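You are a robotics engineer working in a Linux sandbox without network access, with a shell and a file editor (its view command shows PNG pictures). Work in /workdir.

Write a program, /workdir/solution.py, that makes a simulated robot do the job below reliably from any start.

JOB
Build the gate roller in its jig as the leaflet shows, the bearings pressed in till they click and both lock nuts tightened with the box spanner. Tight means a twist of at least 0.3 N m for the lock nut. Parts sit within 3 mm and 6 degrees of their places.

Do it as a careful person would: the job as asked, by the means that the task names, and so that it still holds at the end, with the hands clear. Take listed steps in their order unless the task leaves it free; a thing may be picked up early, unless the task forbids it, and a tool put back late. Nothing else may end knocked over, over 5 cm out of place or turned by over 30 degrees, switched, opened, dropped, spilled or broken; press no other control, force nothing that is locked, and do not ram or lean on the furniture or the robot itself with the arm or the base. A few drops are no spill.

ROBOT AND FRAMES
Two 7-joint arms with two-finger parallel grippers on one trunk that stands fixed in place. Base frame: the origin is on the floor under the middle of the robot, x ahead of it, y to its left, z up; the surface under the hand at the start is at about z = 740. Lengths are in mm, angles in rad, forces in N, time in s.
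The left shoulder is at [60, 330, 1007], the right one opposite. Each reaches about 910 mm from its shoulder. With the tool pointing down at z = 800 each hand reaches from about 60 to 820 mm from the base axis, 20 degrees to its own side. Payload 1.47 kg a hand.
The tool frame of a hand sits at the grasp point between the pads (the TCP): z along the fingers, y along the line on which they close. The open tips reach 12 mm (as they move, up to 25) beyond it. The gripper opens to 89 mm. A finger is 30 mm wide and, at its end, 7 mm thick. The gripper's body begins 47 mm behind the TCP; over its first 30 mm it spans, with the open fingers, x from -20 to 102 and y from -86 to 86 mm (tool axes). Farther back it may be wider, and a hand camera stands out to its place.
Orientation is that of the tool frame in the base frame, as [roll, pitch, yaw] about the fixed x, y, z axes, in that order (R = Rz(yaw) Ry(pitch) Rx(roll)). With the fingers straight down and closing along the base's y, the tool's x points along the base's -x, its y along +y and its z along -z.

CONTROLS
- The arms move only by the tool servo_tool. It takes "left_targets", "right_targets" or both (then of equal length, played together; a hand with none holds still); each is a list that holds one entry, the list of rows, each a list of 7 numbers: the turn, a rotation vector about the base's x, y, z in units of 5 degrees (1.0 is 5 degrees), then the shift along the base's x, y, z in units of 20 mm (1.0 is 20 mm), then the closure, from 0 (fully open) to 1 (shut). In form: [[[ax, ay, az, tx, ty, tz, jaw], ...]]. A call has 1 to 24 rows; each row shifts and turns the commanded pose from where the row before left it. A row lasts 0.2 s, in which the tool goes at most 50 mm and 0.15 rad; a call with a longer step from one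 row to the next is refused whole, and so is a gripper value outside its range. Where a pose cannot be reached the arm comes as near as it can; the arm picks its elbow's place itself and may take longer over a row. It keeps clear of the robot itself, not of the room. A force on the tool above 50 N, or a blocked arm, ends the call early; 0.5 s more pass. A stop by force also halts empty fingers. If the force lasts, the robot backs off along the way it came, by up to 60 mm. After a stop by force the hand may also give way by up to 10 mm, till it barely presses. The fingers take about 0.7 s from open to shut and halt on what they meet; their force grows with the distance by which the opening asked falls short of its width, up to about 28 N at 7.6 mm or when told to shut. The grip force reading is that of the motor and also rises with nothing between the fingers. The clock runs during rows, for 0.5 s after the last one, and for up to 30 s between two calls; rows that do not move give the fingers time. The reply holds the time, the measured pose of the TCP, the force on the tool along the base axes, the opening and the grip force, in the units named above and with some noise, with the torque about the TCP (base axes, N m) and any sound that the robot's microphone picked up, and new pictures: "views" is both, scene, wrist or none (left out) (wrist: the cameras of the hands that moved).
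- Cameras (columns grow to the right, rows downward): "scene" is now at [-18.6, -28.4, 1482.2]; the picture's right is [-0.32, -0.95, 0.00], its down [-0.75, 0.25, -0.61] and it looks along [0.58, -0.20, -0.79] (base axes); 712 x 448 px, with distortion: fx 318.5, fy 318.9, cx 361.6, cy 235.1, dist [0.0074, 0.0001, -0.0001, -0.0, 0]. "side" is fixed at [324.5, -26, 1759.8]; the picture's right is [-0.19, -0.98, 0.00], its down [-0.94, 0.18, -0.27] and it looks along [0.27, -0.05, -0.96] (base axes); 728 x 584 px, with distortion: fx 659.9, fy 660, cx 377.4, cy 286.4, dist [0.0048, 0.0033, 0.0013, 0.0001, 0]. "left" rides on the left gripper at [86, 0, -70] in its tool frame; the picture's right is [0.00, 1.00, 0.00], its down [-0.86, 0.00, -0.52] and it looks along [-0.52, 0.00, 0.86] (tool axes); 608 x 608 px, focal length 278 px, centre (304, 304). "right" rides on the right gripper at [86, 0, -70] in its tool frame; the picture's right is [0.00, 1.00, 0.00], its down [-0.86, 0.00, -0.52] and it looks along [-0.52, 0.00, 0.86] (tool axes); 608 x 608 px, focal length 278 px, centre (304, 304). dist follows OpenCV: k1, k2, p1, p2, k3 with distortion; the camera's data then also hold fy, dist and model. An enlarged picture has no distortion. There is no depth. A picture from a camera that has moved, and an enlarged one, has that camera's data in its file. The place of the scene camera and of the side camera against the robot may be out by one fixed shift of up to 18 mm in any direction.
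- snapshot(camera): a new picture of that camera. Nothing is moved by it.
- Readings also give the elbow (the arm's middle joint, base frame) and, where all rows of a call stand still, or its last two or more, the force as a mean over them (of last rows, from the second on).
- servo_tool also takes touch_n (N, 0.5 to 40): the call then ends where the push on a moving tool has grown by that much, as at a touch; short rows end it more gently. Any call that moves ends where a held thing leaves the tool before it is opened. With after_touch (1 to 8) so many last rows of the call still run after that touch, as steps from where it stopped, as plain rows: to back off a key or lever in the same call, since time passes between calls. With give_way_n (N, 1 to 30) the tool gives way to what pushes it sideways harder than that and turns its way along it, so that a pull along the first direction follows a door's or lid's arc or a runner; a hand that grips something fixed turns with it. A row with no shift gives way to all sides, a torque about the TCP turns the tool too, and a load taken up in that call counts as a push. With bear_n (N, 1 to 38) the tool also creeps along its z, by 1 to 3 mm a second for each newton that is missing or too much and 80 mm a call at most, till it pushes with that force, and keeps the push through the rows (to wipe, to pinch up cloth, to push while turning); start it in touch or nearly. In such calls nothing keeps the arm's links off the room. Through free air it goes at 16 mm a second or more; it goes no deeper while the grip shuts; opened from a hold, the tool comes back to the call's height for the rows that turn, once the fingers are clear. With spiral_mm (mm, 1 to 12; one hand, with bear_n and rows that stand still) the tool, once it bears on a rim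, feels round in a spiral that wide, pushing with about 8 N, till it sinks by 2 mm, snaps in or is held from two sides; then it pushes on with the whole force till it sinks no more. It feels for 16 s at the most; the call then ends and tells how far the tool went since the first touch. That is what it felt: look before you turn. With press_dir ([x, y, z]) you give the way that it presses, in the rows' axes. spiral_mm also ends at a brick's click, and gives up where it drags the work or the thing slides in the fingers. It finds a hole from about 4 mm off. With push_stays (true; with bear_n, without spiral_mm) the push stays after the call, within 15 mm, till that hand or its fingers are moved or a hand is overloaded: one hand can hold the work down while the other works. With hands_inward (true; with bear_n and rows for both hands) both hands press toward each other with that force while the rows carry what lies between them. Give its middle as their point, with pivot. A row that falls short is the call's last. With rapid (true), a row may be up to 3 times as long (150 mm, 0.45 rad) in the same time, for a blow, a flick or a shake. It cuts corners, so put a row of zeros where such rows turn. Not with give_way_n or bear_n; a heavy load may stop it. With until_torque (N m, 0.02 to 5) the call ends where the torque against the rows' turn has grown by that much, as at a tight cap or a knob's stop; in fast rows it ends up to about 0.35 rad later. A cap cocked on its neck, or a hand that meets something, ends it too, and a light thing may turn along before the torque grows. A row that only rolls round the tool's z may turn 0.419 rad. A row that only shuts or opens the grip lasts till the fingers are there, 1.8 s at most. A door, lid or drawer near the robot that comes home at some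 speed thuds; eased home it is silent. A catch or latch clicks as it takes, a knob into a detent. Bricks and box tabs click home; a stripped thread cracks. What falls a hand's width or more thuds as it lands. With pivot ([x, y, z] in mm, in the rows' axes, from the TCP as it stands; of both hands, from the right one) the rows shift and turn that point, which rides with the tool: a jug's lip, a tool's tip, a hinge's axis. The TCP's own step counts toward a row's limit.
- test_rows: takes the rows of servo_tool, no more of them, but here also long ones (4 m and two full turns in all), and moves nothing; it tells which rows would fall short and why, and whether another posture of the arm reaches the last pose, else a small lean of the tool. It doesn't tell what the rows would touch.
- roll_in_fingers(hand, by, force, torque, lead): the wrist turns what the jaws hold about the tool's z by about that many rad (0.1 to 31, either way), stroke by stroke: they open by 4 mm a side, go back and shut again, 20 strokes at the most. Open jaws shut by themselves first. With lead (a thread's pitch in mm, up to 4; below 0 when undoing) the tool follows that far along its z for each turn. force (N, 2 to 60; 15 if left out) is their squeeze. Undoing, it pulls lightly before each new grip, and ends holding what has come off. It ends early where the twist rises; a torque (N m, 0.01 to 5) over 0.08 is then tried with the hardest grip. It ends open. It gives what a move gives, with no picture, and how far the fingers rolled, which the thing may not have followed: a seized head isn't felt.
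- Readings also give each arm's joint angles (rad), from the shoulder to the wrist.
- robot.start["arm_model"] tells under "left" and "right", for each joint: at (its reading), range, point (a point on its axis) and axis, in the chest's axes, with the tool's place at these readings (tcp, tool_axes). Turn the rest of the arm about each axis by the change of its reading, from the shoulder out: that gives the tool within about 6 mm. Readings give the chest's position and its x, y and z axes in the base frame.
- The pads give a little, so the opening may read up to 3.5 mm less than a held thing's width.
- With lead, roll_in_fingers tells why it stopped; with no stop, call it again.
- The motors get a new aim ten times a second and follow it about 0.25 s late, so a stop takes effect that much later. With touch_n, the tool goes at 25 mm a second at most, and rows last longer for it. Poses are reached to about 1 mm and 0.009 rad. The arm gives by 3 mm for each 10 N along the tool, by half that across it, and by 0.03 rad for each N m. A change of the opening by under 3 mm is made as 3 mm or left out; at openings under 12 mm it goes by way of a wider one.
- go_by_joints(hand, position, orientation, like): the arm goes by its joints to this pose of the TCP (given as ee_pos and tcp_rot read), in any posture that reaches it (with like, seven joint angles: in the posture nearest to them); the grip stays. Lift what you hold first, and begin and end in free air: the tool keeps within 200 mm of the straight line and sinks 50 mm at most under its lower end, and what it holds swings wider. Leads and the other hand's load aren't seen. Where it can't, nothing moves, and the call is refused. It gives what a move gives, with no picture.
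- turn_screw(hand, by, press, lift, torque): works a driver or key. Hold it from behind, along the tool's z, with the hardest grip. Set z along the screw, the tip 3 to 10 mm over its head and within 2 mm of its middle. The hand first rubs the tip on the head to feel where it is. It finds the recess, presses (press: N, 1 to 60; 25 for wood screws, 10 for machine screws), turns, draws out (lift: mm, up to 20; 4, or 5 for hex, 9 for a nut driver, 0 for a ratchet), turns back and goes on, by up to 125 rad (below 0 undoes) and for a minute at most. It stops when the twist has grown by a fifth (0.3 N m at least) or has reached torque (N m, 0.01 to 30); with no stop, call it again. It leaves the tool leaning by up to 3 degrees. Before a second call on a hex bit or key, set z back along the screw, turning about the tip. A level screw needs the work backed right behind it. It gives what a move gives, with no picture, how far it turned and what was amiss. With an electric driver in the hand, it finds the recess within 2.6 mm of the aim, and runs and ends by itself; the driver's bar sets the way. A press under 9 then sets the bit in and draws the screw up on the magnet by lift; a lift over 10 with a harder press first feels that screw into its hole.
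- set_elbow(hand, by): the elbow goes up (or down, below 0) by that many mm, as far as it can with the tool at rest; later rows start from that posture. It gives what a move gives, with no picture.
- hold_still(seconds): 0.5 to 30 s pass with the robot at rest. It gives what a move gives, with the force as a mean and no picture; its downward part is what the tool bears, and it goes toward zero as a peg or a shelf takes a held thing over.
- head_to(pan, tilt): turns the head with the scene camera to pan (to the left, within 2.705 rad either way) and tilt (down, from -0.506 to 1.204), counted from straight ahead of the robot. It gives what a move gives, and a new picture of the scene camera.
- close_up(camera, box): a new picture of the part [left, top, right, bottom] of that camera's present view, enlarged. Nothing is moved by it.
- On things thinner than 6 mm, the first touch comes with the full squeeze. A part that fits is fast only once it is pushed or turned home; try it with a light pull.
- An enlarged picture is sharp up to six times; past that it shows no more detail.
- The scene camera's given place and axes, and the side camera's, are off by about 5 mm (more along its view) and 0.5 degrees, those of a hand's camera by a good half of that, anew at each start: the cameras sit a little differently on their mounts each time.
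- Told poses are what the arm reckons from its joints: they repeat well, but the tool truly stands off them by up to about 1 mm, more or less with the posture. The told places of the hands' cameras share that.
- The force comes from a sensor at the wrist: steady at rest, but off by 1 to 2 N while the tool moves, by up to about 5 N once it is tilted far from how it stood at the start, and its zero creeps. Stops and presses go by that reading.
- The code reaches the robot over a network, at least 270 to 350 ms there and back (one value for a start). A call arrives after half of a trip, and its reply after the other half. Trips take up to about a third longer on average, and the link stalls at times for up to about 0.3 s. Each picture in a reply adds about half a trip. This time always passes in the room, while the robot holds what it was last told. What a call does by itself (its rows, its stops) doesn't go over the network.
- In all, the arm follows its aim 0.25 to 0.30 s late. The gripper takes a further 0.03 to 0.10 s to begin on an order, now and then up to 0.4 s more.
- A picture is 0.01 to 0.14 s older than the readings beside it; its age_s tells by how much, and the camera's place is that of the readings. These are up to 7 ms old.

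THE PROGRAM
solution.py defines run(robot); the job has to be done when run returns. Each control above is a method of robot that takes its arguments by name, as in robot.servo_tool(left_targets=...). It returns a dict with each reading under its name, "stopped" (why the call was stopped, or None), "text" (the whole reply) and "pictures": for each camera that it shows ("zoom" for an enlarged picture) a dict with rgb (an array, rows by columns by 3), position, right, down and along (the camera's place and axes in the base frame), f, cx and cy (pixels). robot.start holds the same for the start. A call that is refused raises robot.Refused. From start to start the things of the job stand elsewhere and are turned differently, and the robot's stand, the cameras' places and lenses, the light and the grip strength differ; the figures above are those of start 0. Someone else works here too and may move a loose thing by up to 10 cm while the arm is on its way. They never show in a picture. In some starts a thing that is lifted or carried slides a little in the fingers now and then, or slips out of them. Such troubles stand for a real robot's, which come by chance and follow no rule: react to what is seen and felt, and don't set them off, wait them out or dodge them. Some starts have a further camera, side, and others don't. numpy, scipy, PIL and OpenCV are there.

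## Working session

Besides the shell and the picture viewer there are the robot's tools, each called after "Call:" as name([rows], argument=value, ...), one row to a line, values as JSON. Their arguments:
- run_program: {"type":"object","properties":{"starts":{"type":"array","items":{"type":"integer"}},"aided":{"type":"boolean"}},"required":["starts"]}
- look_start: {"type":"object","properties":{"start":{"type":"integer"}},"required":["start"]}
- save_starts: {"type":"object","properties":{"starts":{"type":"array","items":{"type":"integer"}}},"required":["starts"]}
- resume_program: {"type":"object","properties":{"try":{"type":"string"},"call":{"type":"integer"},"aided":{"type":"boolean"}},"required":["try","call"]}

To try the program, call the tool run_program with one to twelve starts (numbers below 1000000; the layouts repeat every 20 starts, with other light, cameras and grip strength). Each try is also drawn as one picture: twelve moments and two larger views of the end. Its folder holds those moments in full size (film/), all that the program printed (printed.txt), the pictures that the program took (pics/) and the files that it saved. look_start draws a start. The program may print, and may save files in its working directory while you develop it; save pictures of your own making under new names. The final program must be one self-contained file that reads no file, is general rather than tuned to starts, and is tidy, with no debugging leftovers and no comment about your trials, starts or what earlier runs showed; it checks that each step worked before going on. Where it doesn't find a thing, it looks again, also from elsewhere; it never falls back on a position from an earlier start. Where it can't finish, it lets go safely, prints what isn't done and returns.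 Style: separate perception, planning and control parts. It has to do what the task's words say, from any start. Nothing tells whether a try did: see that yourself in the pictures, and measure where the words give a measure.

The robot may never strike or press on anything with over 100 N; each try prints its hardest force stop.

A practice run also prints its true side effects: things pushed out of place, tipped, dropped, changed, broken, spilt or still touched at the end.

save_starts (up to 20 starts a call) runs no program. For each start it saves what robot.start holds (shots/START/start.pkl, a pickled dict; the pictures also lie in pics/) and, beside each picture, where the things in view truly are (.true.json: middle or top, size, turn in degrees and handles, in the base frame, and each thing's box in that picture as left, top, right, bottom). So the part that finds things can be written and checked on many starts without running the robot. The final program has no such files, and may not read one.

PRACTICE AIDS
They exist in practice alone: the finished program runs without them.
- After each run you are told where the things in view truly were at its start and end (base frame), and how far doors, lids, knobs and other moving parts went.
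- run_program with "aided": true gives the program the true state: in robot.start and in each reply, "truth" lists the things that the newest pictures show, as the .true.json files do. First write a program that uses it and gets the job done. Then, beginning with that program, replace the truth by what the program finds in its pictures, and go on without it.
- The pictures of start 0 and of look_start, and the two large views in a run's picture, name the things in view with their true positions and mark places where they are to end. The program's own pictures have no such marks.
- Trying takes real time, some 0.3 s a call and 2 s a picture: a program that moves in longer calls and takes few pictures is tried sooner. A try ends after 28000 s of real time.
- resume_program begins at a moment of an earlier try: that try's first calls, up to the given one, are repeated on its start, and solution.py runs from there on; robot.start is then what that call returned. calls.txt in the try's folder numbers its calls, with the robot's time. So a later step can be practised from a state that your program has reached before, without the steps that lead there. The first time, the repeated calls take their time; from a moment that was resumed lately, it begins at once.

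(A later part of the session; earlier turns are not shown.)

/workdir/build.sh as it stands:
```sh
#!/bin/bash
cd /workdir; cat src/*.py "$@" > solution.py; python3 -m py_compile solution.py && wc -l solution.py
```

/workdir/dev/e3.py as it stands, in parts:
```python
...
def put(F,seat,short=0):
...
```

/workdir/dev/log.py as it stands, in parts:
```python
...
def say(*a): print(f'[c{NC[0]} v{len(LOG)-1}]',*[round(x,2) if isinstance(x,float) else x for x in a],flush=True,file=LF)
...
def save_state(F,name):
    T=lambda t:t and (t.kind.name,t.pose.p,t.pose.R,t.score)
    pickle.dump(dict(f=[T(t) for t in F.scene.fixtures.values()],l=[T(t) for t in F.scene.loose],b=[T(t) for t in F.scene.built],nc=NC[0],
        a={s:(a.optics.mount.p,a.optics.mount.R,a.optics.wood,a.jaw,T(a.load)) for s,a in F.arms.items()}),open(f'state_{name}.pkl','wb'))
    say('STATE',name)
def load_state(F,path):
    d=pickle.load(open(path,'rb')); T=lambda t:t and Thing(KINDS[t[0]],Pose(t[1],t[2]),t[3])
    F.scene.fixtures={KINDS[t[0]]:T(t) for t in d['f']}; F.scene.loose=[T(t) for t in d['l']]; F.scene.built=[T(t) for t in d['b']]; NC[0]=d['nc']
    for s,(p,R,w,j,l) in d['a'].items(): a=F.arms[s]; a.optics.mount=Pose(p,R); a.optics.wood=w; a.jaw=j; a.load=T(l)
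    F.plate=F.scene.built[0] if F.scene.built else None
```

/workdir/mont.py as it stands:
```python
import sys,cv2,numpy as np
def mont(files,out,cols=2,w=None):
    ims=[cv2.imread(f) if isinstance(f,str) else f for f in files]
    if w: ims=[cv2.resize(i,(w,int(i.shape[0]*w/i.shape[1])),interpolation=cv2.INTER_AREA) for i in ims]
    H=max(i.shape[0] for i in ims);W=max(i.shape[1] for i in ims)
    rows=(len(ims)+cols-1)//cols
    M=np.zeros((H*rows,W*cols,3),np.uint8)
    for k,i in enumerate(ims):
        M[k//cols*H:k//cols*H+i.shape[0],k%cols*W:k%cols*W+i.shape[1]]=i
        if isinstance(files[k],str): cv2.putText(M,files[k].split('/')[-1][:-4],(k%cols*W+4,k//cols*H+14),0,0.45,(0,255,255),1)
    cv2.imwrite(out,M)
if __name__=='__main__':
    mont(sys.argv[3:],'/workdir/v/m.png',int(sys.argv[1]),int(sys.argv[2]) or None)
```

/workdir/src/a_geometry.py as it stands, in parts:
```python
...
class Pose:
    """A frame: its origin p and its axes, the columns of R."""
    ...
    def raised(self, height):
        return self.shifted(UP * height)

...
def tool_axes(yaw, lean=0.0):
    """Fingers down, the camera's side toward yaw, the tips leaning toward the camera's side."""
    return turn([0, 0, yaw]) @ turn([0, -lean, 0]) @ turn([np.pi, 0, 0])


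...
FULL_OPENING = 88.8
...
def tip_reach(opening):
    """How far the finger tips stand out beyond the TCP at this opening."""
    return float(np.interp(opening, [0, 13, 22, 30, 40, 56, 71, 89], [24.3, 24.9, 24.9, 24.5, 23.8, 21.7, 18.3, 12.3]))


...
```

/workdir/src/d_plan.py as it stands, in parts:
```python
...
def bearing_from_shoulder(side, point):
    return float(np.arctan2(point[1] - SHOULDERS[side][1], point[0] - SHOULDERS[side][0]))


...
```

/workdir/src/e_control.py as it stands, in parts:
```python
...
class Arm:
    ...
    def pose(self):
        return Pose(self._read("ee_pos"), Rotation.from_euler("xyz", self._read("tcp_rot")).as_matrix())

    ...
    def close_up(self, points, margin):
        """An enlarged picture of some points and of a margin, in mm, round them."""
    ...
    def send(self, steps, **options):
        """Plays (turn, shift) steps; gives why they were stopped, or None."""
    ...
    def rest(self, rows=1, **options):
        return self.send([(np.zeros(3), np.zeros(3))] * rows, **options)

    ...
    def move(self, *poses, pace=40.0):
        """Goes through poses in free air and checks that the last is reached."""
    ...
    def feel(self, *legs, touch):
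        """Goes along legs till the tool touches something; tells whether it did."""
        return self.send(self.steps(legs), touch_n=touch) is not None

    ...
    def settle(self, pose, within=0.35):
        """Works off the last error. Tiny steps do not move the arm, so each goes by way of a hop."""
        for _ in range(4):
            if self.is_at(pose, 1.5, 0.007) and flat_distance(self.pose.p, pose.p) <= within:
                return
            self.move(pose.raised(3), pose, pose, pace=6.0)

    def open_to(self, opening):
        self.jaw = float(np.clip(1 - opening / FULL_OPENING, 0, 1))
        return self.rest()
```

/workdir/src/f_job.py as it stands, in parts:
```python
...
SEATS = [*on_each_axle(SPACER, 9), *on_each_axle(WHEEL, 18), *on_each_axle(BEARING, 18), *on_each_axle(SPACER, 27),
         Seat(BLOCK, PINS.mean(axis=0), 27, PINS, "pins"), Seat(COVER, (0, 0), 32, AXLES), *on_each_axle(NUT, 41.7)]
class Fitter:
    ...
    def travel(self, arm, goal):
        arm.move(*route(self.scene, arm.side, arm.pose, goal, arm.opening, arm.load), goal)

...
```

View /workdir/runs/007_start8/film.png

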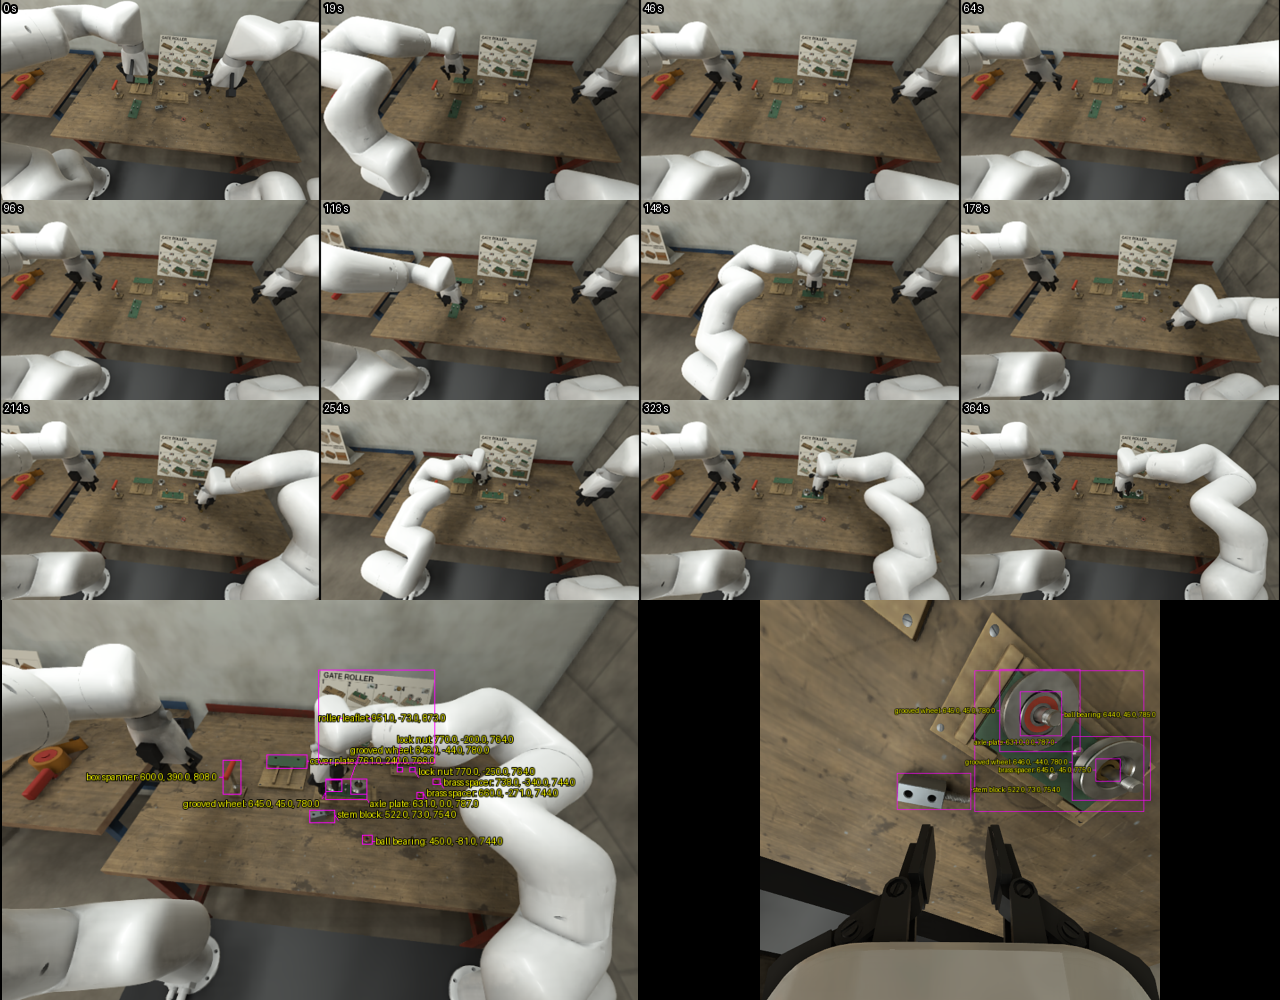

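```bash
cd /workdir && tail -8 runs/007_start9/calls.txt | cut -c1-200; sed -i '/^def run/,$d' dev/e3.py; cat > dev/e4.py <<'E'
def press(F,arm,seat,at):
    top=F.plate.pose*seat.pose
    p=Pose([*at[:2],top.p[2]+tip_reach(14)],tool_axes(bearing_from_shoulder(arm.side,top.p)))
    arm.open_to(14); F.travel(arm,p.raised(35)); arm.settle(p.raised(35))
    r=arm.feel((p.raised(4),3.0),(p.raised(-4),1.0),touch=4); say('touch',r,arm.pose.p-p.p,arm.force,arm.opening)
    for n in (5,10,20,30,38):
        arm.rest(12,bear_n=n); say('bear',n,arm.pose.p-p.p,arm.force,arm.torque)
    say(arm.reading['text'])
    arm.move(p.raised(40))
    say([t for t in F.robot.snapshot(camera=arm.side)['truth'] if 'bear' in t['name']])
def run(robot):
    F=Fitter(robot); load_state(F,'/workdir/runs/007_start9/state_bearing.pkl')
    arm=F.arms['right']
    press(F,arm,SEATS[4],arm.pose.p)
    arm,at=put(F,SEATS[5],8); press(F,arm,SEATS[5],at.p)
    for seat in SEATS[6:10]: put(F,seat)
    F.arms['left'].rest(); save_state(F,'cover')
E
./build.sh dev/log.py dev/e3.py dev/e4.py
```

```text
178 370.7 s servo_tool
179 372.0 s servo_tool
180 373.2 s servo_tool
181 374.3 s servo_tool
182 376.3 s servo_tool
183 376.7 s close_up
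184 378.7 s servo_tool
185 379.1 s close_up
1323 solution.py
```

Call:
resume_program(try="007_start9", call=181, aided=true)

```text
start 9: the program ran to its end; ended at 640 s after 137 calls; force stops 0; side effects: none; picture: runs/008_start9/film.png
truly, at the start (base frame, mm): axle plate middle [703.0, 27.0, 766.0], turned 109.0 degrees; stem block middle [438.0, 180.0, 754.0], turned 114.0 degrees; cover plate middle [685.0, 242.0, 766.0], turned -93.0 degrees; grooved wheel middle [749.0, 57.0, 749.0], turned 175.0 degrees; brass spacer middle [562.0, 140.0, 744.0], turned -171.0 degrees; brass spacer middle [741.0, -135.0, 744.0], turned -113.0 degrees; grooved wheel middle [598.0, -297.0, 749.0], turned -146.0 degrees; brass spacer middle [439.0, -13.0, 744.0], turned -170.0 degrees; brass spacer middle [466.0, 42.0, 744.0], turned 141.0 degrees; ball bearing middle [695.0, -325.0, 744.0], turned 162.0 degrees; lock nut middle [720.0, -200.0, 764.0], turned -90.0 degrees; ball bearing middle [401.0, -243.0, 744.0], turned -156.0 degrees; lock nut middle [720.0, -250.0, 764.0], turned -90.0 degrees; box spanner middle [550.0, 390.0, 808.0], turned 0.0 degrees
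truly, at the end (base frame, mm): axle plate middle [580.0, 0.0, 787.0], turned -90.0 degrees; stem block middle [561.0, 0.0, 785.0], turned -90.0 degrees; cover plate middle [579.0, 0.0, 801.0], turned -90.0 degrees; grooved wheel middle [594.0, 45.0, 780.0], turned 145.0 degrees; brass spacer middle [594.0, 45.0, 793.0], turned 160.0 degrees; brass spacer middle [593.0, 46.0, 775.0], turned -98.0 degrees; grooved wheel middle [595.0, -44.0, 780.0], turned -26.0 degrees; brass spacer middle [594.0, -44.0, 794.0], turned 177.0 degrees; brass spacer middle [594.0, -44.0, 775.0], turned 140.0 degrees; ball bearing middle [594.0, -44.0, 785.0], turned -166.0 degrees; lock nut middle [720.0, -200.0, 764.0], turned -90.0 degrees; ball bearing middle [594.0, 45.0, 784.0], turned -138.0 degrees; lock nut middle [720.0, -250.0, 764.0], turned -90.0 degrees; roller leaflet middle [932.0, -37.0, 873.0], turned -88.0 degrees; box spanner middle [550.0, 390.0, 808.0], turned 0.0 degrees
```

```bash
cd /workdir; cat $(ls -d runs/* | tail -1)/log.txt | cut -c1-220
```

```text
[c186 v-1]   > servo_tool {'touch_n': 4} stopped in row 18 (right hand): the force on the tool changed by as much as was asked  <[592.1  46.5 815. ] y35.3 t0.2> [-0.7  0.2  1.1] [-0.05 -0.09  0.  ] 13.7
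[c186 v-1] touch True [0.3  0.3  1.25] [-0.7  0.2  1.1] 13.7
[c187 v-1] bear 5 [0.5  0.4  1.15] [-1.9 -0.2  4.9] [-0.04 -0.03  0.  ]
[c188 v-1] bear 10 [0.5  0.4  1.05] [-4.  -1.6  9.1] [-0.11  0.04  0.  ]
[c189 v-1] bear 20 [1.9  1.5  0.35] [-6.9 -3.7 20.4] [-0.25  0.29  0.  ]
[c190 v-1] bear 30 [1.9  1.7  0.25] [-9.6 -6.4 28.7] [-0.4   0.44 -0.01]
[c191 v-1] bear 38 [2.   1.9  0.25] [-15.9 -10.1  38.1] [-0.51  0.57  0.01]
[c191 v-1] time: 401.0
left_ee_pos: [428.2, 419.2, 1001.2]
left_tcp_rot: [-3.141, -0.005, -0.003]
left_wrist_force: [0.0, -0.2, -0.2]
left_mean force: [0.05, -0.14, -0.28]
left_wrist_torque: [0.03, -0.02, -0.01]
left_width: 62.4
left_grasp_force: 0.0
left_joint angles: [0.113, -0.344, -0.312, 2.272, -0.11, 1.196, -0.143]
left_elbow: [9.8, 352.1, 1300.0]
right_ee_pos: [593.8, 48.1, 814.0]
right_tcp_rot: [3.136, -0.004, 0.616]
right_wrist_force: [-15.9, -10.1, 38.1]
right_mean force: [-15.71, -9.84, 37.3]
right_wrist_torque: [-0.51, 0.57, 0.01]
right_width: 14.1
right_grasp_force: 0.9
right_joint angles: [0.606, 0.798, 0.016, 1.326, -0.019, 1.016, 0.01]
right_elbow: [262.0, -189.1, 1174.0]
right joints allow a turn about the tool's z of: [3.491, -3.491]
chest position: [-0.9, -0.5, 1006.9]
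chest axes: [[1.0, 0.0, 0.0011], [0.0, 1.0, 0.0003], [-0.0011, -0.0003, 1.0]]
head pan, tilt: [-0.124, 0.915]
[c192 v-1]   > servo_tool {} None {'heard': 'snap'} <[589.6  44.  825.5] y35.3 t0.2> [-0.9  0.2  0. ] [-0.02 -0.14  0.01] 13.7
[c193 v-1] [{'name': 'ball bearing', 'centre': [695.0, -325.0, 744.0], 'size': [30.0, 30.0, 9.0], 'yaw': 162.0, 'tilt': 0, 'foot_top_z': [740.0, 749.0]}, {'name': 'ball bearing', 'centre': [594.0, 45.0, 784.0], 'size': [
[c195 v0] inspect <ball bearing [ 694.4 -324.   749. ] y0.0 t0.0 s0.82> <ball bearing [ 693.89 -324.03  748.26] y0.0 t0.0 s0.92>
[c195 v0] <grip right w30 <[ 0.  0. 18.] y0.0 t0.0> c0.62 goal <[592.38 -44.13 796.85] y30.1 t0.0>> 0.52
[c198 v1] hover <ball bearing [ 693.79 -323.95  748.26] y0.0 t0.0 s0.82> [-0.11  0.08  0.  ]
[c202 v1] down False [0.51 0.33 0.14]
[c203 v1] shut 29.2 [-0.5  0.   0.3] [0.51 0.33 0.34]
[c205 v2] in hand 0.89 [ 0.19 -0.1  17.79] [ 0.7  -0.4  -0.56] [ 0. -0. -0.] 29.2
[c207 v3] in hand 0.9 [ 0.35 -0.11 17.62] [ 0.16 -0.01 -0.17] [0. 0. 0.] 29.2
[c208 v4] stud 0.94 [0.73 0.54 0.  ]
[c212 v4] set False [ 0.45 -0.17 -0.37] [-1.9 -0.6  4.3]
[c217 v4]   > servo_tool {'touch_n': 4} stopped in row 16 (right hand): the force on the tool changed by as much as was asked  <[592.9 -43.3 815.1] y27.9 t0.1> [-0.4  0.5  1.1] [-0.06 -0.08  0.01] 14.5
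[c217 v4] touch True [0.05 0.53 1.35] [-0.4  0.5  1.1] 14.5
[c218 v4] bear 5 [0.35 0.73 1.25] [-2.5 -0.7  4.4] [-0.09 -0.04  0.01]
[c219 v4] bear 10 [0.45 0.73 1.25] [-5.1 -1.9  9.4] [-0.14  0.03  0.  ]
[c220 v4] bear 20 [0.75 0.73 1.15] [-8.2 -3.6 19.1] [-0.14  0.1   0.  ]
[c221 v4] bear 30 [0.85 0.63 0.95] [-13.6  -6.6  30.1] [-0.26  0.27 -0.01]
[c222 v4] bear 38 [1.45 1.33 0.35] [-18.1  -8.9  38. ] [-0.44  0.5  -0.03]
[c222 v4] time: 465.7
left_ee_pos: [428.1, 419.4, 1001.1]
left_tcp_rot: [-3.141, -0.005, -0.003]
left_wrist_force: [0.1, -0.2, 0.1]
left_mean force: [0.06, -0.13, 0.1]
left_wrist_torque: [0.03, 0.0, 0.0]
left_width: 62.4
left_grasp_force: 0.0
left_joint angles: [0.113, -0.344, -0.312, 2.272, -0.11, 1.196, -0.145]
left_elbow: [9.8, 352.1, 1300.0]
right_ee_pos: [594.3, -42.5, 814.1]
right_tcp_rot: [3.138, -0.002, 0.485]
right_wrist_force: [-18.1, -8.9, 38.0]
right_mean force: [-17.39, -8.73, 37.16]
right_wrist_torque: [-0.44, 0.5, -0.03]
right_width: 14.7
right_grasp_force: 1.9
right_joint angles: [0.494, 0.63, 0.0, 1.611, -0.003, 0.899, 0.01]
right_elbow: [248.9, -227.9, 1213.0]
right joints allow a turn about the tool's z of: [3.491, -3.491]
chest position: [-0.9, -0.2, 1007.0]
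chest axes: [[1.0, 0.0, 0.0011], [0.0, 1.0, 0.0002], [-0.0011, -0.0002, 1.0]]
head pan, tilt: [-0.124, 0.915]
[c224 v4] [{'name': 'ball bearing', 'centre': [595.0, -44.0, 785.0], 'size': [30.0, 30.0, 9.0], 'yaw': -166.0, 'tilt': 0, 'foot_top_z': [781.0, 790.0]}, {'name': 'ball bearing', 'centre': [594.0, 46.0, 784.0], 'size': [3
[c227 v5] inspect <brass spacer [561.6 140.  749. ] y0.0 t0.0 s0.87> <brass spacer [561.22 139.7  748.88] y0.0 t0.0 s0.96>
[c227 v5] <grip left w22 <[ 0.   0.  17.2] y0.0 t0.0> c0.02 goal <[592.29  45.87 797.85] y-29.9 t0.0>> 0.18
[c230 v6] hover <brass spacer [561.27 139.54 748.88] y0.0 t0.0 s0.92> [ 0.05 -0.16 -0.  ]
[c234 v6]   > servo_tool {'touch_n': 5} stopped in row 14 (left hand): the force on the tool changed by as much as was asked  <[561.  139.7 768.3] y0.1 t0.1> [-0.1  0.   0.4] [ 0.02  0.   -0.01] 34.4
[c234 v6] down True [-0.22 -0.    2.22]
[c235 v6] shut 21.6 [ 0.2 -0.7  1.2] [-0.02 -0.3   2.72]
[c237 v7] in hand 0.93 [ 0.23  0.06 20.15] [0.17 0.44 0.24] [ 0.   -0.01 -0.  ] 21.6
[c239 v8] in hand 0.93 [ 0.28  0.05 20.1 ] [ 0.05 -0.01 -0.06] [-0.  0.  0.] 21.6
[c240 v9] stud 0.92 [ 1.55 -0.22 -0.  ]
[c246 v9] set False [-0.05 -0.35 -0.24] [-1.5  0.7  5. ]
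[c252 v10] inspect <brass spacer [439.2 -13.6 749. ] y0.0 t0.0 s0.56> <brass spacer [437.75 -12.55 748.94] y0.0 t0.0 s0.94>
[c252 v10] <grip right w22 <[-0.   0.  17.2] y45.0 t0.0> c0.00 goal <[592.38 -44.13 797.85] y-14.9 t0.0>> 0.15
[c255 v11] hover <brass spacer [437.98 -12.46 748.94] y0.0 t0.0 s0.84> [ 0.23  0.09 -0.  ]
[c256 v11] down False [-0.05  0.15  1.26]
[c257 v11] shut 21.6 [-0.9  0.   0.2] [0.15 0.15 0.36]
[c259 v12] in hand 0.91 [-0.   -0.09 17.32] [ 0.27 -0.11 -0.24] [0.01 0.01 0.  ] 21.6
[c261 v13] in hand 0.9 [ 0.02 -0.09 17.29] [ 0.03 -0.   -0.03] [ 0. -0.  0.] 21.6
[c262 v14] stud 0.92 [1.2 0.5 0. ]
[c268 v14]   > servo_tool {'touch_n': 6} stopped in row 22 (right hand): the force on the tool changed by as much as was asked  <[594.1 -43.8 816. ] y30.3 t0.5> [-1.   0.1  0.7] [-0.05 -0.1   0.  ] 21.6
[c268 v14] set True [ 0.49 -0.21  0.86] [-1.   0.1  0.7]
[c273 v15] inspect <stem block [425.8 174.6 767. ] y112.9 t0.0 s0.94> <stem block [423.18 173.57 766.97] y113.9 t0.0 s0.96>
[c273 v15] <grip left w50 <[-0.   -0.   15.99] y180.0 t0.0> c2.08 goal <[575.34   0.85 797.85] y-89.9 t0.0>> 0.61
[c276 v16] hover <stem block [423.07 173.59 766.97] y113.9 t0.0 s0.64> [-0.11  0.02 -0.  ]
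[c281 v16] down False [-0.17 -0.46  0.04]
[c282 v16] shut 50.8 [ 0.6 -0.4  0.1] [-0.07 -0.46  0.24]
[c284 v17] in hand 0.82 [-0.37  0.51 15.85] [-0.    0.68 -0.38] [-0.01  0.04  0.  ] 50.8
[c287 v18] in hand 0.75 [-0.31  0.48 15.72] [ 0.05 -0.02 -0.13] [-0.    0.01 -0.  ] 50.8
[c288 v19] stud 0.9 [ 1.48 -0.32  0.  ]
[c290 v19]   > servo_tool {'touch_n': 6} stopped in row 11 (left hand): the force on the tool changed by as much as was asked  <[576.5   2.3 833.7] y89.7 t3.4> [ 0.2  1.9 -2.4] [ 0.13 -0.04  0.01] 50.8
[c290 v19] set True [-0.06  0.56 20.17] [ 0.2  1.9 -2.4]
[c296 v21] inspect <cover plate [684.27 241.24 767.77] y-92.7 t1.5 s0.63> <cover plate [684.32 241.39 768.1 ] y-92.7 t1.5 s0.64>
[c296 v21] <grip left w58 <[ 2.54  0.   15.09] y0.0 t6.9> c2.35 goal <[578.34   0.85 802.85] y-89.9 t0.0>> 0.56
[c299 v22] hover <cover plate [684.6  241.46 768.1 ] y-92.7 t1.5 s0.60> [ 0.28  0.07 -0.01]
[c301 v22] down False [ 0.52 -0.37  0.9 ]
[c302 v22] shut 58.0 [-1.3 -0.4  2.7] [ 0.62 -0.57  1.3 ]
[c304 v23] in hand 0.62 [-1.53  0.16 16.94] [-0.43 -0.46  0.28] [ 0. -0. -0.] 58.0
[c306 v24] in hand 0.66 [-1.54  0.03 17.05] [-0.02 -0.14  0.11] [ 0.01 -0.01 -0.  ] 58.0
[c307 v25] stud 0.03 [ 0.04 -0.26 -0.  ]
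[c313 v25]   > servo_tool {'touch_n': 6} stopped in row 19 (left hand): the force on the tool changed by as much as was asked  <[579.1  -2.8 819.5] y-89.9 t6.3> [ 2.1 -0.6 -1.8] [ 0.04  0.04 -0.01] 58.0
[c313 v25] set True [ 0.49  0.04 -0.12] [ 2.1 -0.6 -1.8]
[c316 v25] STATE cover
```

```bash
cd /workdir && head -3 runs/008_start9/calls.txt; grep -nE "^(21[4-9]|22[0-3]) " runs/008_start9/calls.txt; tail -2 runs/008_start9/calls.txt; cat > dev/e5.py <<'E'
def run(robot):
    F=Fitter(robot); load_state(F,'/workdir/runs/007_start9/state_bearing.pkl'); VERB[0]=True
    arm=F.arms['right']; arm.jaw=1-14/FULL_OPENING; say(arm.pose,arm.force)
    tot=np.zeros(3)
    for i in range(22):
        f=arm.force
        if f[2]>44 or 'heard' in arm.reading: break
        s=np.array([0.25*f[0],0.25*f[1],-2.0]); tot+=s
        arm.send([(np.zeros(3),s),(np.zeros(3),np.zeros(3))]); say(tot)
    arm.rest(3)
    arm.send([(np.zeros(3),-tot/4)]*4)
    arm.move(arm.pose.raised(40))
    say([t['centre'] for t in F.robot.snapshot(camera=arm.side)['truth'] if 'bear' in t['name']])
E
./build.sh dev/log.py dev/e3.py dev/e5.py; python3 mont.py 3 520 runs/003_start0/pics/0{05,07,08,67,72,73}_zoom.png
```

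```text
1 4.2 s go_by_joints
2 7.9 s go_by_joints
3 9.8 s servo_tool
214:214 441.1 s servo_tool
215:215 442.4 s servo_tool
216:216 443.8 s servo_tool
217:217 445.5 s servo_tool
218:218 449.5 s servo_tool
219:219 452.7 s servo_tool
220:220 456.0 s servo_tool
221:221 459.2 s servo_tool
222:222 462.4 s servo_tool
223:223 465.7 s servo_tool
317 638.1 s servo_tool
318 639.9 s servo_tool
1319 solution.py
```

View /workdir/v/m.png

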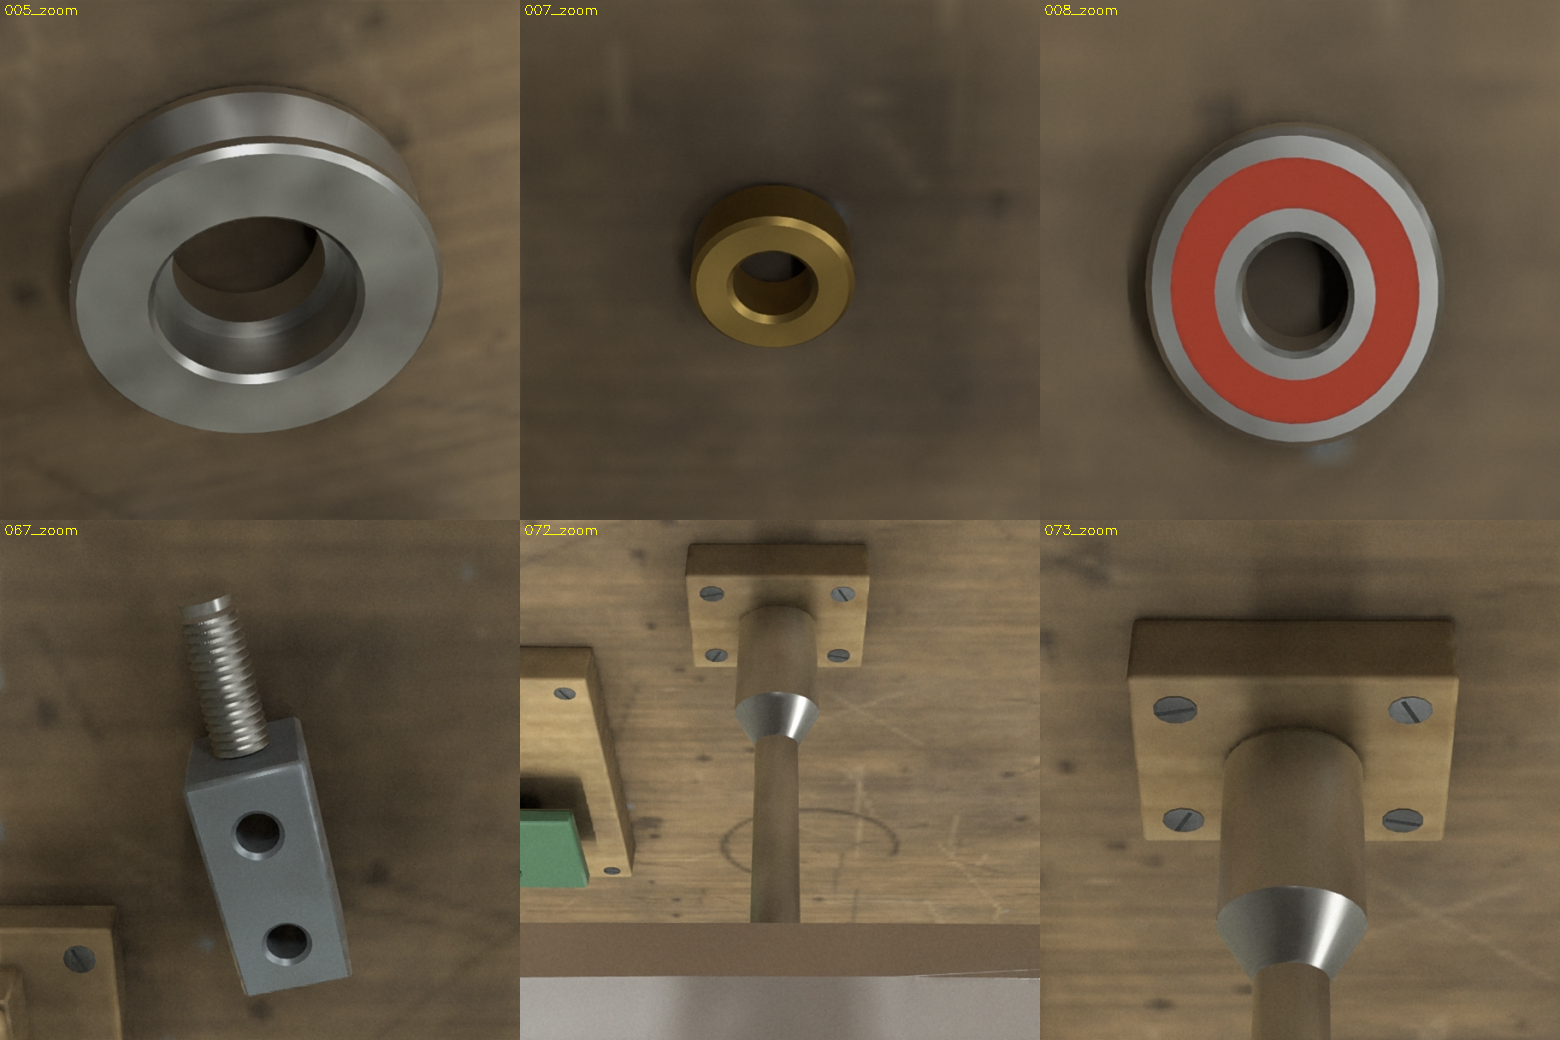

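Call:
resume_program(try="008_start9", call=218, aided=true)

```text
start 9: the program ran to its end; ended at 477 s after 21 calls; force stops 0; side effects: none; picture: runs/009_start9/film.png
truly, at the start (base frame, mm): axle plate middle [703.0, 27.0, 766.0], turned 109.0 degrees; stem block middle [438.0, 180.0, 754.0], turned 114.0 degrees; cover plate middle [685.0, 242.0, 766.0], turned -93.0 degrees; grooved wheel middle [749.0, 57.0, 749.0], turned 175.0 degrees; brass spacer middle [562.0, 140.0, 744.0], turned -171.0 degrees; brass spacer middle [741.0, -135.0, 744.0], turned -113.0 degrees; grooved wheel middle [598.0, -297.0, 749.0], turned -146.0 degrees; brass spacer middle [439.0, -13.0, 744.0], turned -170.0 degrees; brass spacer middle [466.0, 42.0, 744.0], turned 141.0 degrees; ball bearing middle [695.0, -325.0, 744.0], turned 162.0 degrees; lock nut middle [720.0, -200.0, 764.0], turned -90.0 degrees; ball bearing middle [401.0, -243.0, 744.0], turned -156.0 degrees; lock nut middle [720.0, -250.0, 764.0], turned -90.0 degrees; box spanner middle [550.0, 390.0, 808.0], turned 0.0 degrees
truly, at the end (base frame, mm): axle plate middle [580.0, 1.0, 787.0], turned -90.0 degrees; stem block middle [438.0, 180.0, 754.0], turned 114.0 degrees; cover plate middle [685.0, 242.0, 766.0], turned -93.0 degrees; grooved wheel middle [594.0, 45.0, 780.0], turned 145.0 degrees; brass spacer middle [562.0, 140.0, 744.0], turned -171.0 degrees; grooved wheel middle [595.0, -45.0, 780.0], turned -26.0 degrees; brass spacer middle [439.0, -13.0, 744.0], turned -170.0 degrees; ball bearing middle [594.0, -44.0, 785.0], turned -165.0 degrees; lock nut middle [720.0, -200.0, 764.0], turned -90.0 degrees; ball bearing middle [594.0, 45.0, 784.0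], turned -138.0 degrees; lock nut middle [720.0, -250.0, 764.0], turned -90.0 degrees; box spanner middle [550.0, 390.0, 808.0], turned 0.0 degrees; roller leaflet middle [932.0, -37.0, 873.0], turned -88.0 degrees
```

```bash
cd /workdir && cat > last.sh <<'E'
#!/bin/bash
cat $(ls -d /workdir/runs/* | tail -1)/log.txt | cut -c1-${1:-220}
E
chmod +x last.sh; ./last.sh
```

```text
[c181 v-1] <[592.7 -43.3 815.1] y27.9 t0.1> [-0.4  0.5  1.1]
[c182 v-1]   > servo_tool {} None  <[593.  -43.1 815.1] y27.9 t0.1> [-1.4  0.   3.7] [-0.07 -0.07  0.01] 14.5
[c182 v-1] [-0.1   0.12 -2.  ]
[c183 v-1]   > servo_tool {} None  <[592.9 -43.1 815. ] y27.9 t0.1> [-1.8 -0.9  6.6] [-0.08 -0.06  0.01] 14.5
[c183 v-1] [-0.45  0.12 -4.  ]
[c184 v-1]   > servo_tool {} None  <[592.9 -43.2 815. ] y27.9 t0.4> [-2.8 -0.7  9.1] [-0.09 -0.03  0.  ] 14.5
[c184 v-1] [-0.9 -0.1 -6. ]
[c185 v-1]   > servo_tool {} None  <[592.8 -43.2 815. ] y27.9 t0.5> [-2.8 -1.3 11.4] [-0.1  -0.01  0.  ] 14.5
[c185 v-1] [-1.6  -0.28 -8.  ]
[c186 v-1]   > servo_tool {} None  <[592.8 -43.2 814.9] y27.8 t0.5> [-4.2 -2.  14.5] [-0.14  0.05  0.  ] 14.5
[c186 v-1] [ -2.3  -0.6 -10. ]
[c187 v-1]   > servo_tool {} None  <[592.7 -43.3 814.9] y27.9 t0.7> [-3.8 -1.8 16.4] [-0.11  0.03  0.  ] 14.5
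[c187 v-1] [ -3.35  -1.1  -12.  ]
[c188 v-1]   > servo_tool {} None  <[592.6 -43.2 814.9] y27.8 t0.9> [-3.1 -2.  18.6] [-0.14  0.06  0.  ] 14.5
[c188 v-1] [ -4.3   -1.55 -14.  ]
[c189 v-1]   > servo_tool {} None  <[592.4 -43.3 814.8] y27.8 t1.1> [-2.  -1.2 20.8] [-0.11 -0.01  0.  ] 14.5
[c189 v-1] [ -5.08  -2.05 -16.  ]
[c190 v-1]   > servo_tool {} None  <[592.4 -43.3 814.8] y27.8 t1.2> [-3.4 -1.8 23.8] [-0.16  0.02  0.  ] 14.5
[c190 v-1] [ -5.58  -2.35 -18.  ]
[c191 v-1]   > servo_tool {} None  <[592.3 -43.4 814.7] y27.9 t1.4> [-2.9 -1.4 25.9] [-0.11 -0.02  0.  ] 14.5
[c191 v-1] [ -6.42  -2.8  -20.  ]
[c192 v-1]   > servo_tool {} None  <[592.4 -43.2 814.5] y27.9 t1.5> [-3.5 -1.7 27.2] [-0.13  0.02  0.  ] 14.5
[c192 v-1] [ -7.15  -3.15 -22.  ]
[c193 v-1]   > servo_tool {} None  <[592.3 -43.3 814.6] y27.8 t1.6> [-2.8 -1.1 29.6] [-0.14  0.04 -0.01] 14.5
[c193 v-1] [ -8.02  -3.57 -24.  ]
[c194 v-1]   > servo_tool {} None  <[592.2 -43.2 814.5] y27.8 t1.7> [-2.5 -1.4 31.8] [-0.21  0.08  0.01] 14.7
[c194 v-1] [ -8.72  -3.85 -26.  ]
[c195 v-1]   > servo_tool {} None  <[592.2 -43.1 814.5] y27.8 t1.7> [-4.  -2.4 35.3] [-0.25  0.14  0.  ] 14.7
[c195 v-1] [ -9.35  -4.2  -28.  ]
[c196 v-1]   > servo_tool {} None  <[592.2 -43.2 814.5] y27.9 t1.8> [-3.2 -1.6 37.4] [-0.29  0.18  0.  ] 14.7
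[c196 v-1] [-10.35  -4.8  -30.  ]
[c197 v-1]   > servo_tool {} None  <[592.1 -43.3 814.6] y27.9 t2.0> [-1.9 -0.8 39.1] [-0.3   0.21  0.01] 14.7
[c197 v-1] [-11.15  -5.2  -32.  ]
[c198 v-1]   > servo_tool {} None  <[592.9 -44.3 813.8] y27.8 t2.0> [-4.  -3.  44.8] [-0.46  0.3   0.11] 18.1
[c198 v-1] [-11.62  -5.4  -34.  ]
[c199 v-1]   > servo_tool {} None  <[592.7 -44.1 814.3] y27.8 t2.0> [-3.2 -2.8 43.4] [-0.37  0.28  0.03] 11.1
[c200 v-1]   > servo_tool {} None  <[592.7 -43.4 814.9] y28.3 t0.2> [-0.7  0.3  1.1] [-0.05 -0.06  0.  ] 13.7
[c201 v-1]   > servo_tool {} None  <[592.1 -43.6 854. ] y28.3 t0.3> [-0.2  0.3  0.6] [-0.07 -0.02  0.  ] 13.7
[c201 v-1] [[594.0, -44.0, 785.0], [594.0, 45.0, 784.0]]
```

```bash
cd /workdir && cat > dev/e5.py <<'E'
def run(robot):
    F=Fitter(robot); load_state(F,'/workdir/runs/007_start9/state_bearing.pkl'); 
    arm=F.arms['right']; arm.jaw=1-14/FULL_OPENING; say(arm.pose,arm.force)
    c=np.array([592.8,-43.7,788.85]); R=tool_axes(arm.pose.yaw,0.35)
    p=Pose(c-R@[-15,0,tip_reach(14)],R)
    arm.move(arm.pose.raised(40),p.raised(35),p.raised(35)); arm.settle(p.raised(35)); VERB[0]=True
    arm.feel((p.raised(5),3.0),(p.raised(-4),1.0),touch=4); say(arm.pose.p-p.p)
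    arm.close_up(c,30)
    tot=np.zeros(3)
    for i in range(22):
        f=arm.force
        if f[2]>40 or 'heard' in arm.reading: break
        s=np.array([0.25*f[0],0.25*f[1],-2.0]); tot+=s
        arm.send([(np.zeros(3),s),(np.zeros(3),np.zeros(3))]); say(tot,arm.pose([-15,0,24.9])-c)
    arm.rest(3); arm.close_up(c,30)
    arm.send([(np.zeros(3),-tot/4)]*4)
    arm.move(arm.pose.raised(40))
    say([t['centre'] for t in F.robot.snapshot(camera=arm.side)['truth'] if 'bear' in t['name']])
E
./build.sh dev/log.py dev/e3.py dev/e5.py
```

```text
1324 solution.py
```

Call:
resume_program(try="008_start9", call=218, aided=true)

```text
start 9: the program ran to its end; ended at 486 s after 26 calls; force stops 0; side effects: none; picture: runs/010_start9/film.png
truly, at the start (base frame, mm): axle plate middle [703.0, 27.0, 766.0], turned 109.0 degrees; stem block middle [438.0, 180.0, 754.0], turned 114.0 degrees; cover plate middle [685.0, 242.0, 766.0], turned -93.0 degrees; grooved wheel middle [749.0, 57.0, 749.0], turned 175.0 degrees; brass spacer middle [562.0, 140.0, 744.0], turned -171.0 degrees; brass spacer middle [741.0, -135.0, 744.0], turned -113.0 degrees; grooved wheel middle [598.0, -297.0, 749.0], turned -146.0 degrees; brass spacer middle [439.0, -13.0, 744.0], turned -170.0 degrees; brass spacer middle [466.0, 42.0, 744.0], turned 141.0 degrees; ball bearing middle [695.0, -325.0, 744.0], turned 162.0 degrees; lock nut middle [720.0, -200.0, 764.0], turned -90.0 degrees; ball bearing middle [401.0, -243.0, 744.0], turned -156.0 degrees; lock nut middle [720.0, -250.0, 764.0], turned -90.0 degrees; box spanner middle [550.0, 390.0, 808.0], turned 0.0 degrees
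truly, at the end (base frame, mm): axle plate middle [580.0, 1.0, 787.0], turned -90.0 degrees; stem block middle [438.0, 180.0, 754.0], turned 114.0 degrees; cover plate middle [685.0, 242.0, 766.0], turned -93.0 degrees; grooved wheel middle [594.0, 45.0, 780.0], turned 145.0 degrees; brass spacer middle [562.0, 140.0, 744.0], turned -171.0 degrees; grooved wheel middle [594.0, -44.0, 780.0], turned -26.0 degrees; brass spacer middle [439.0, -13.0, 744.0], turned -170.0 degrees; ball bearing middle [594.0, -44.0, 784.0], turned -166.0 degrees; lock nut middle [720.0, -200.0, 764.0], turned -90.0 degrees; ball bearing middle [594.0, 45.0, 784.0], turned -138.0 degrees; lock nut middle [720.0, -250.0, 764.0], turned -90.0 degrees; box spanner middle [550.0, 390.0, 808.0], turned 0.0 degrees; roller leaflet middle [932.0, -37.0, 873.0], turned -88.0 degrees
```

```bash
cd /workdir && ./last.sh; python3 mont.py 2 600 $(ls -d runs/* | tail -1)/pics/*zoom.png
```

```text
[c181 v-1] <[592.7 -43.3 815.1] y27.9 t0.1> [-0.4  0.5  1.1]
[c187 v-1]   > servo_tool {'touch_n': 4} stopped in row 20 (right hand): the force on the tool changed by as much as was asked  <[597.7 -41.1 818.5] y28.1 t20.0> [-0.4  0.2  0.7] [-0.03 -0.01 -0.01] 14.5
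[c187 v-1] [-0.01  0.    1.12]
[c189 v0]   > servo_tool {} None  <[597.9 -41.  818.4] y28.1 t20.1> [-1.5 -0.5  3.1] [-0.03 -0.01 -0.01] 14.5
[c189 v0] [-0.1   0.05 -2.  ] [0.25 0.06 1.01]
[c190 v0]   > servo_tool {} None  <[597.8 -40.9 818.4] y28.0 t20.2> [-1.5 -1.1  5.7] [-0.09  0.02 -0.01] 14.5
[c190 v0] [-0.47 -0.07 -4.  ] [0.22 0.15 1.  ]
[c191 v0]   > servo_tool {} None  <[597.7 -41.  818.4] y28.1 t20.4> [-2.4 -0.7  8.1] [-0.08  0.05 -0.01] 14.5
[c191 v0] [-0.85 -0.35 -6.  ] [0.17 0.13 0.98]
[c192 v0]   > servo_tool {} None  <[597.6 -41.  818.3] y28.0 t20.5> [-2.2 -1.2 10.5] [-0.09  0.06 -0.01] 14.5
[c192 v0] [-1.45 -0.53 -8.  ] [0.12 0.16 0.87]
[c193 v0]   > servo_tool {} None  <[597.7 -41.  818.3] y28.0 t20.5> [-3.7 -2.2 13.5] [-0.11  0.09 -0.01] 14.5
[c193 v0] [ -2.    -0.82 -10.  ] [0.24 0.12 0.87]
[c194 v0]   > servo_tool {} None  <[597.5 -41.  818.3] y28.1 t20.8> [-2.7 -1.3 15.4] [-0.11  0.09 -0.01] 14.5
[c194 v0] [ -2.92  -1.38 -12.  ] [0.15 0.22 0.85]
[c195 v0]   > servo_tool {} None  <[597.5 -41.  818.2] y28.0 t20.9> [-2.4 -1.6 17.5] [-0.15  0.06 -0.02] 14.5
[c195 v0] [ -3.6  -1.7 -14. ] [0.22 0.21 0.74]
[c196 v0]   > servo_tool {} None  <[597.4 -41.1 818.2] y28.1 t21.1> [-3.3 -1.3 20. ] [-0.12  0.09 -0.01] 14.5
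[c196 v0] [ -4.2  -2.1 -16. ] [0.17 0.19 0.72]
[c197 v0]   > servo_tool {} None  <[597.3 -41.1 818.2] y28.0 t21.2> [-2.9 -1.9 22.1] [-0.13  0.12 -0.01] 14.5
[c197 v0] [ -5.02  -2.43 -18.  ] [0.15 0.18 0.71]
[c198 v0]   > servo_tool {} None  <[597.3 -41.2 818.2] y28.1 t21.3> [-4.  -1.5 24.6] [-0.14  0.13 -0.02] 14.5
[c198 v0] [ -5.75  -2.9  -20.  ] [0.17 0.15 0.7 ]
[c199 v0]   > servo_tool {} None  <[597.3 -41.2 818.1] y28.1 t21.5> [-3.6 -2.2 27. ] [-0.13  0.17  0.  ] 14.5
[c199 v0] [ -6.75  -3.28 -22.  ] [0.27 0.14 0.59]
[c200 v0]   > servo_tool {} None  <[597.3 -41.2 818.2] y28.1 t21.7> [-2.9 -1.4 28.7] [-0.15  0.1  -0.02] 14.5
[c200 v0] [ -7.65  -3.83 -24.  ] [0.35 0.18 0.67]
[c201 v0]   > servo_tool {} None  <[597.2 -41.1 818.1] y28.1 t21.9> [-2.  -1.8 30.9] [-0.17  0.13  0.  ] 14.5
[c201 v0] [ -8.38  -4.17 -26.  ] [0.38 0.29 0.55]
[c202 v0]   > servo_tool {} None {'heard': 'snap'} <[596.9 -41.3 817.5] y28.1 t22.0> [-1.9 -0.6 32. ] [-0.14  0.12 -0.03] 14.5
[c202 v0] [ -8.88  -4.62 -28.  ] [ 0.08  0.21 -0.06]
[c203 v0]   > servo_tool {} None  <[596.9 -41.3 817.5] y28.1 t22.0> [-1.9 -0.7 31.9] [-0.12  0.12 -0.02] 14.5
[c205 v1]   > servo_tool {} None  <[597.3 -41.1 818.4] y28.0 t20.0> [-0.7  0.2  0.5] [-0.05 -0.09 -0.03] 14.5
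[c206 v1]   > servo_tool {} None  <[597.1 -40.7 857.7] y28.1 t20.1> [-0.1  0.1  1. ] [-0.03  0.01 -0.01] 14.5
[c206 v1] [[594.0, -44.0, 784.0], [594.0, 45.0, 784.0]]
```

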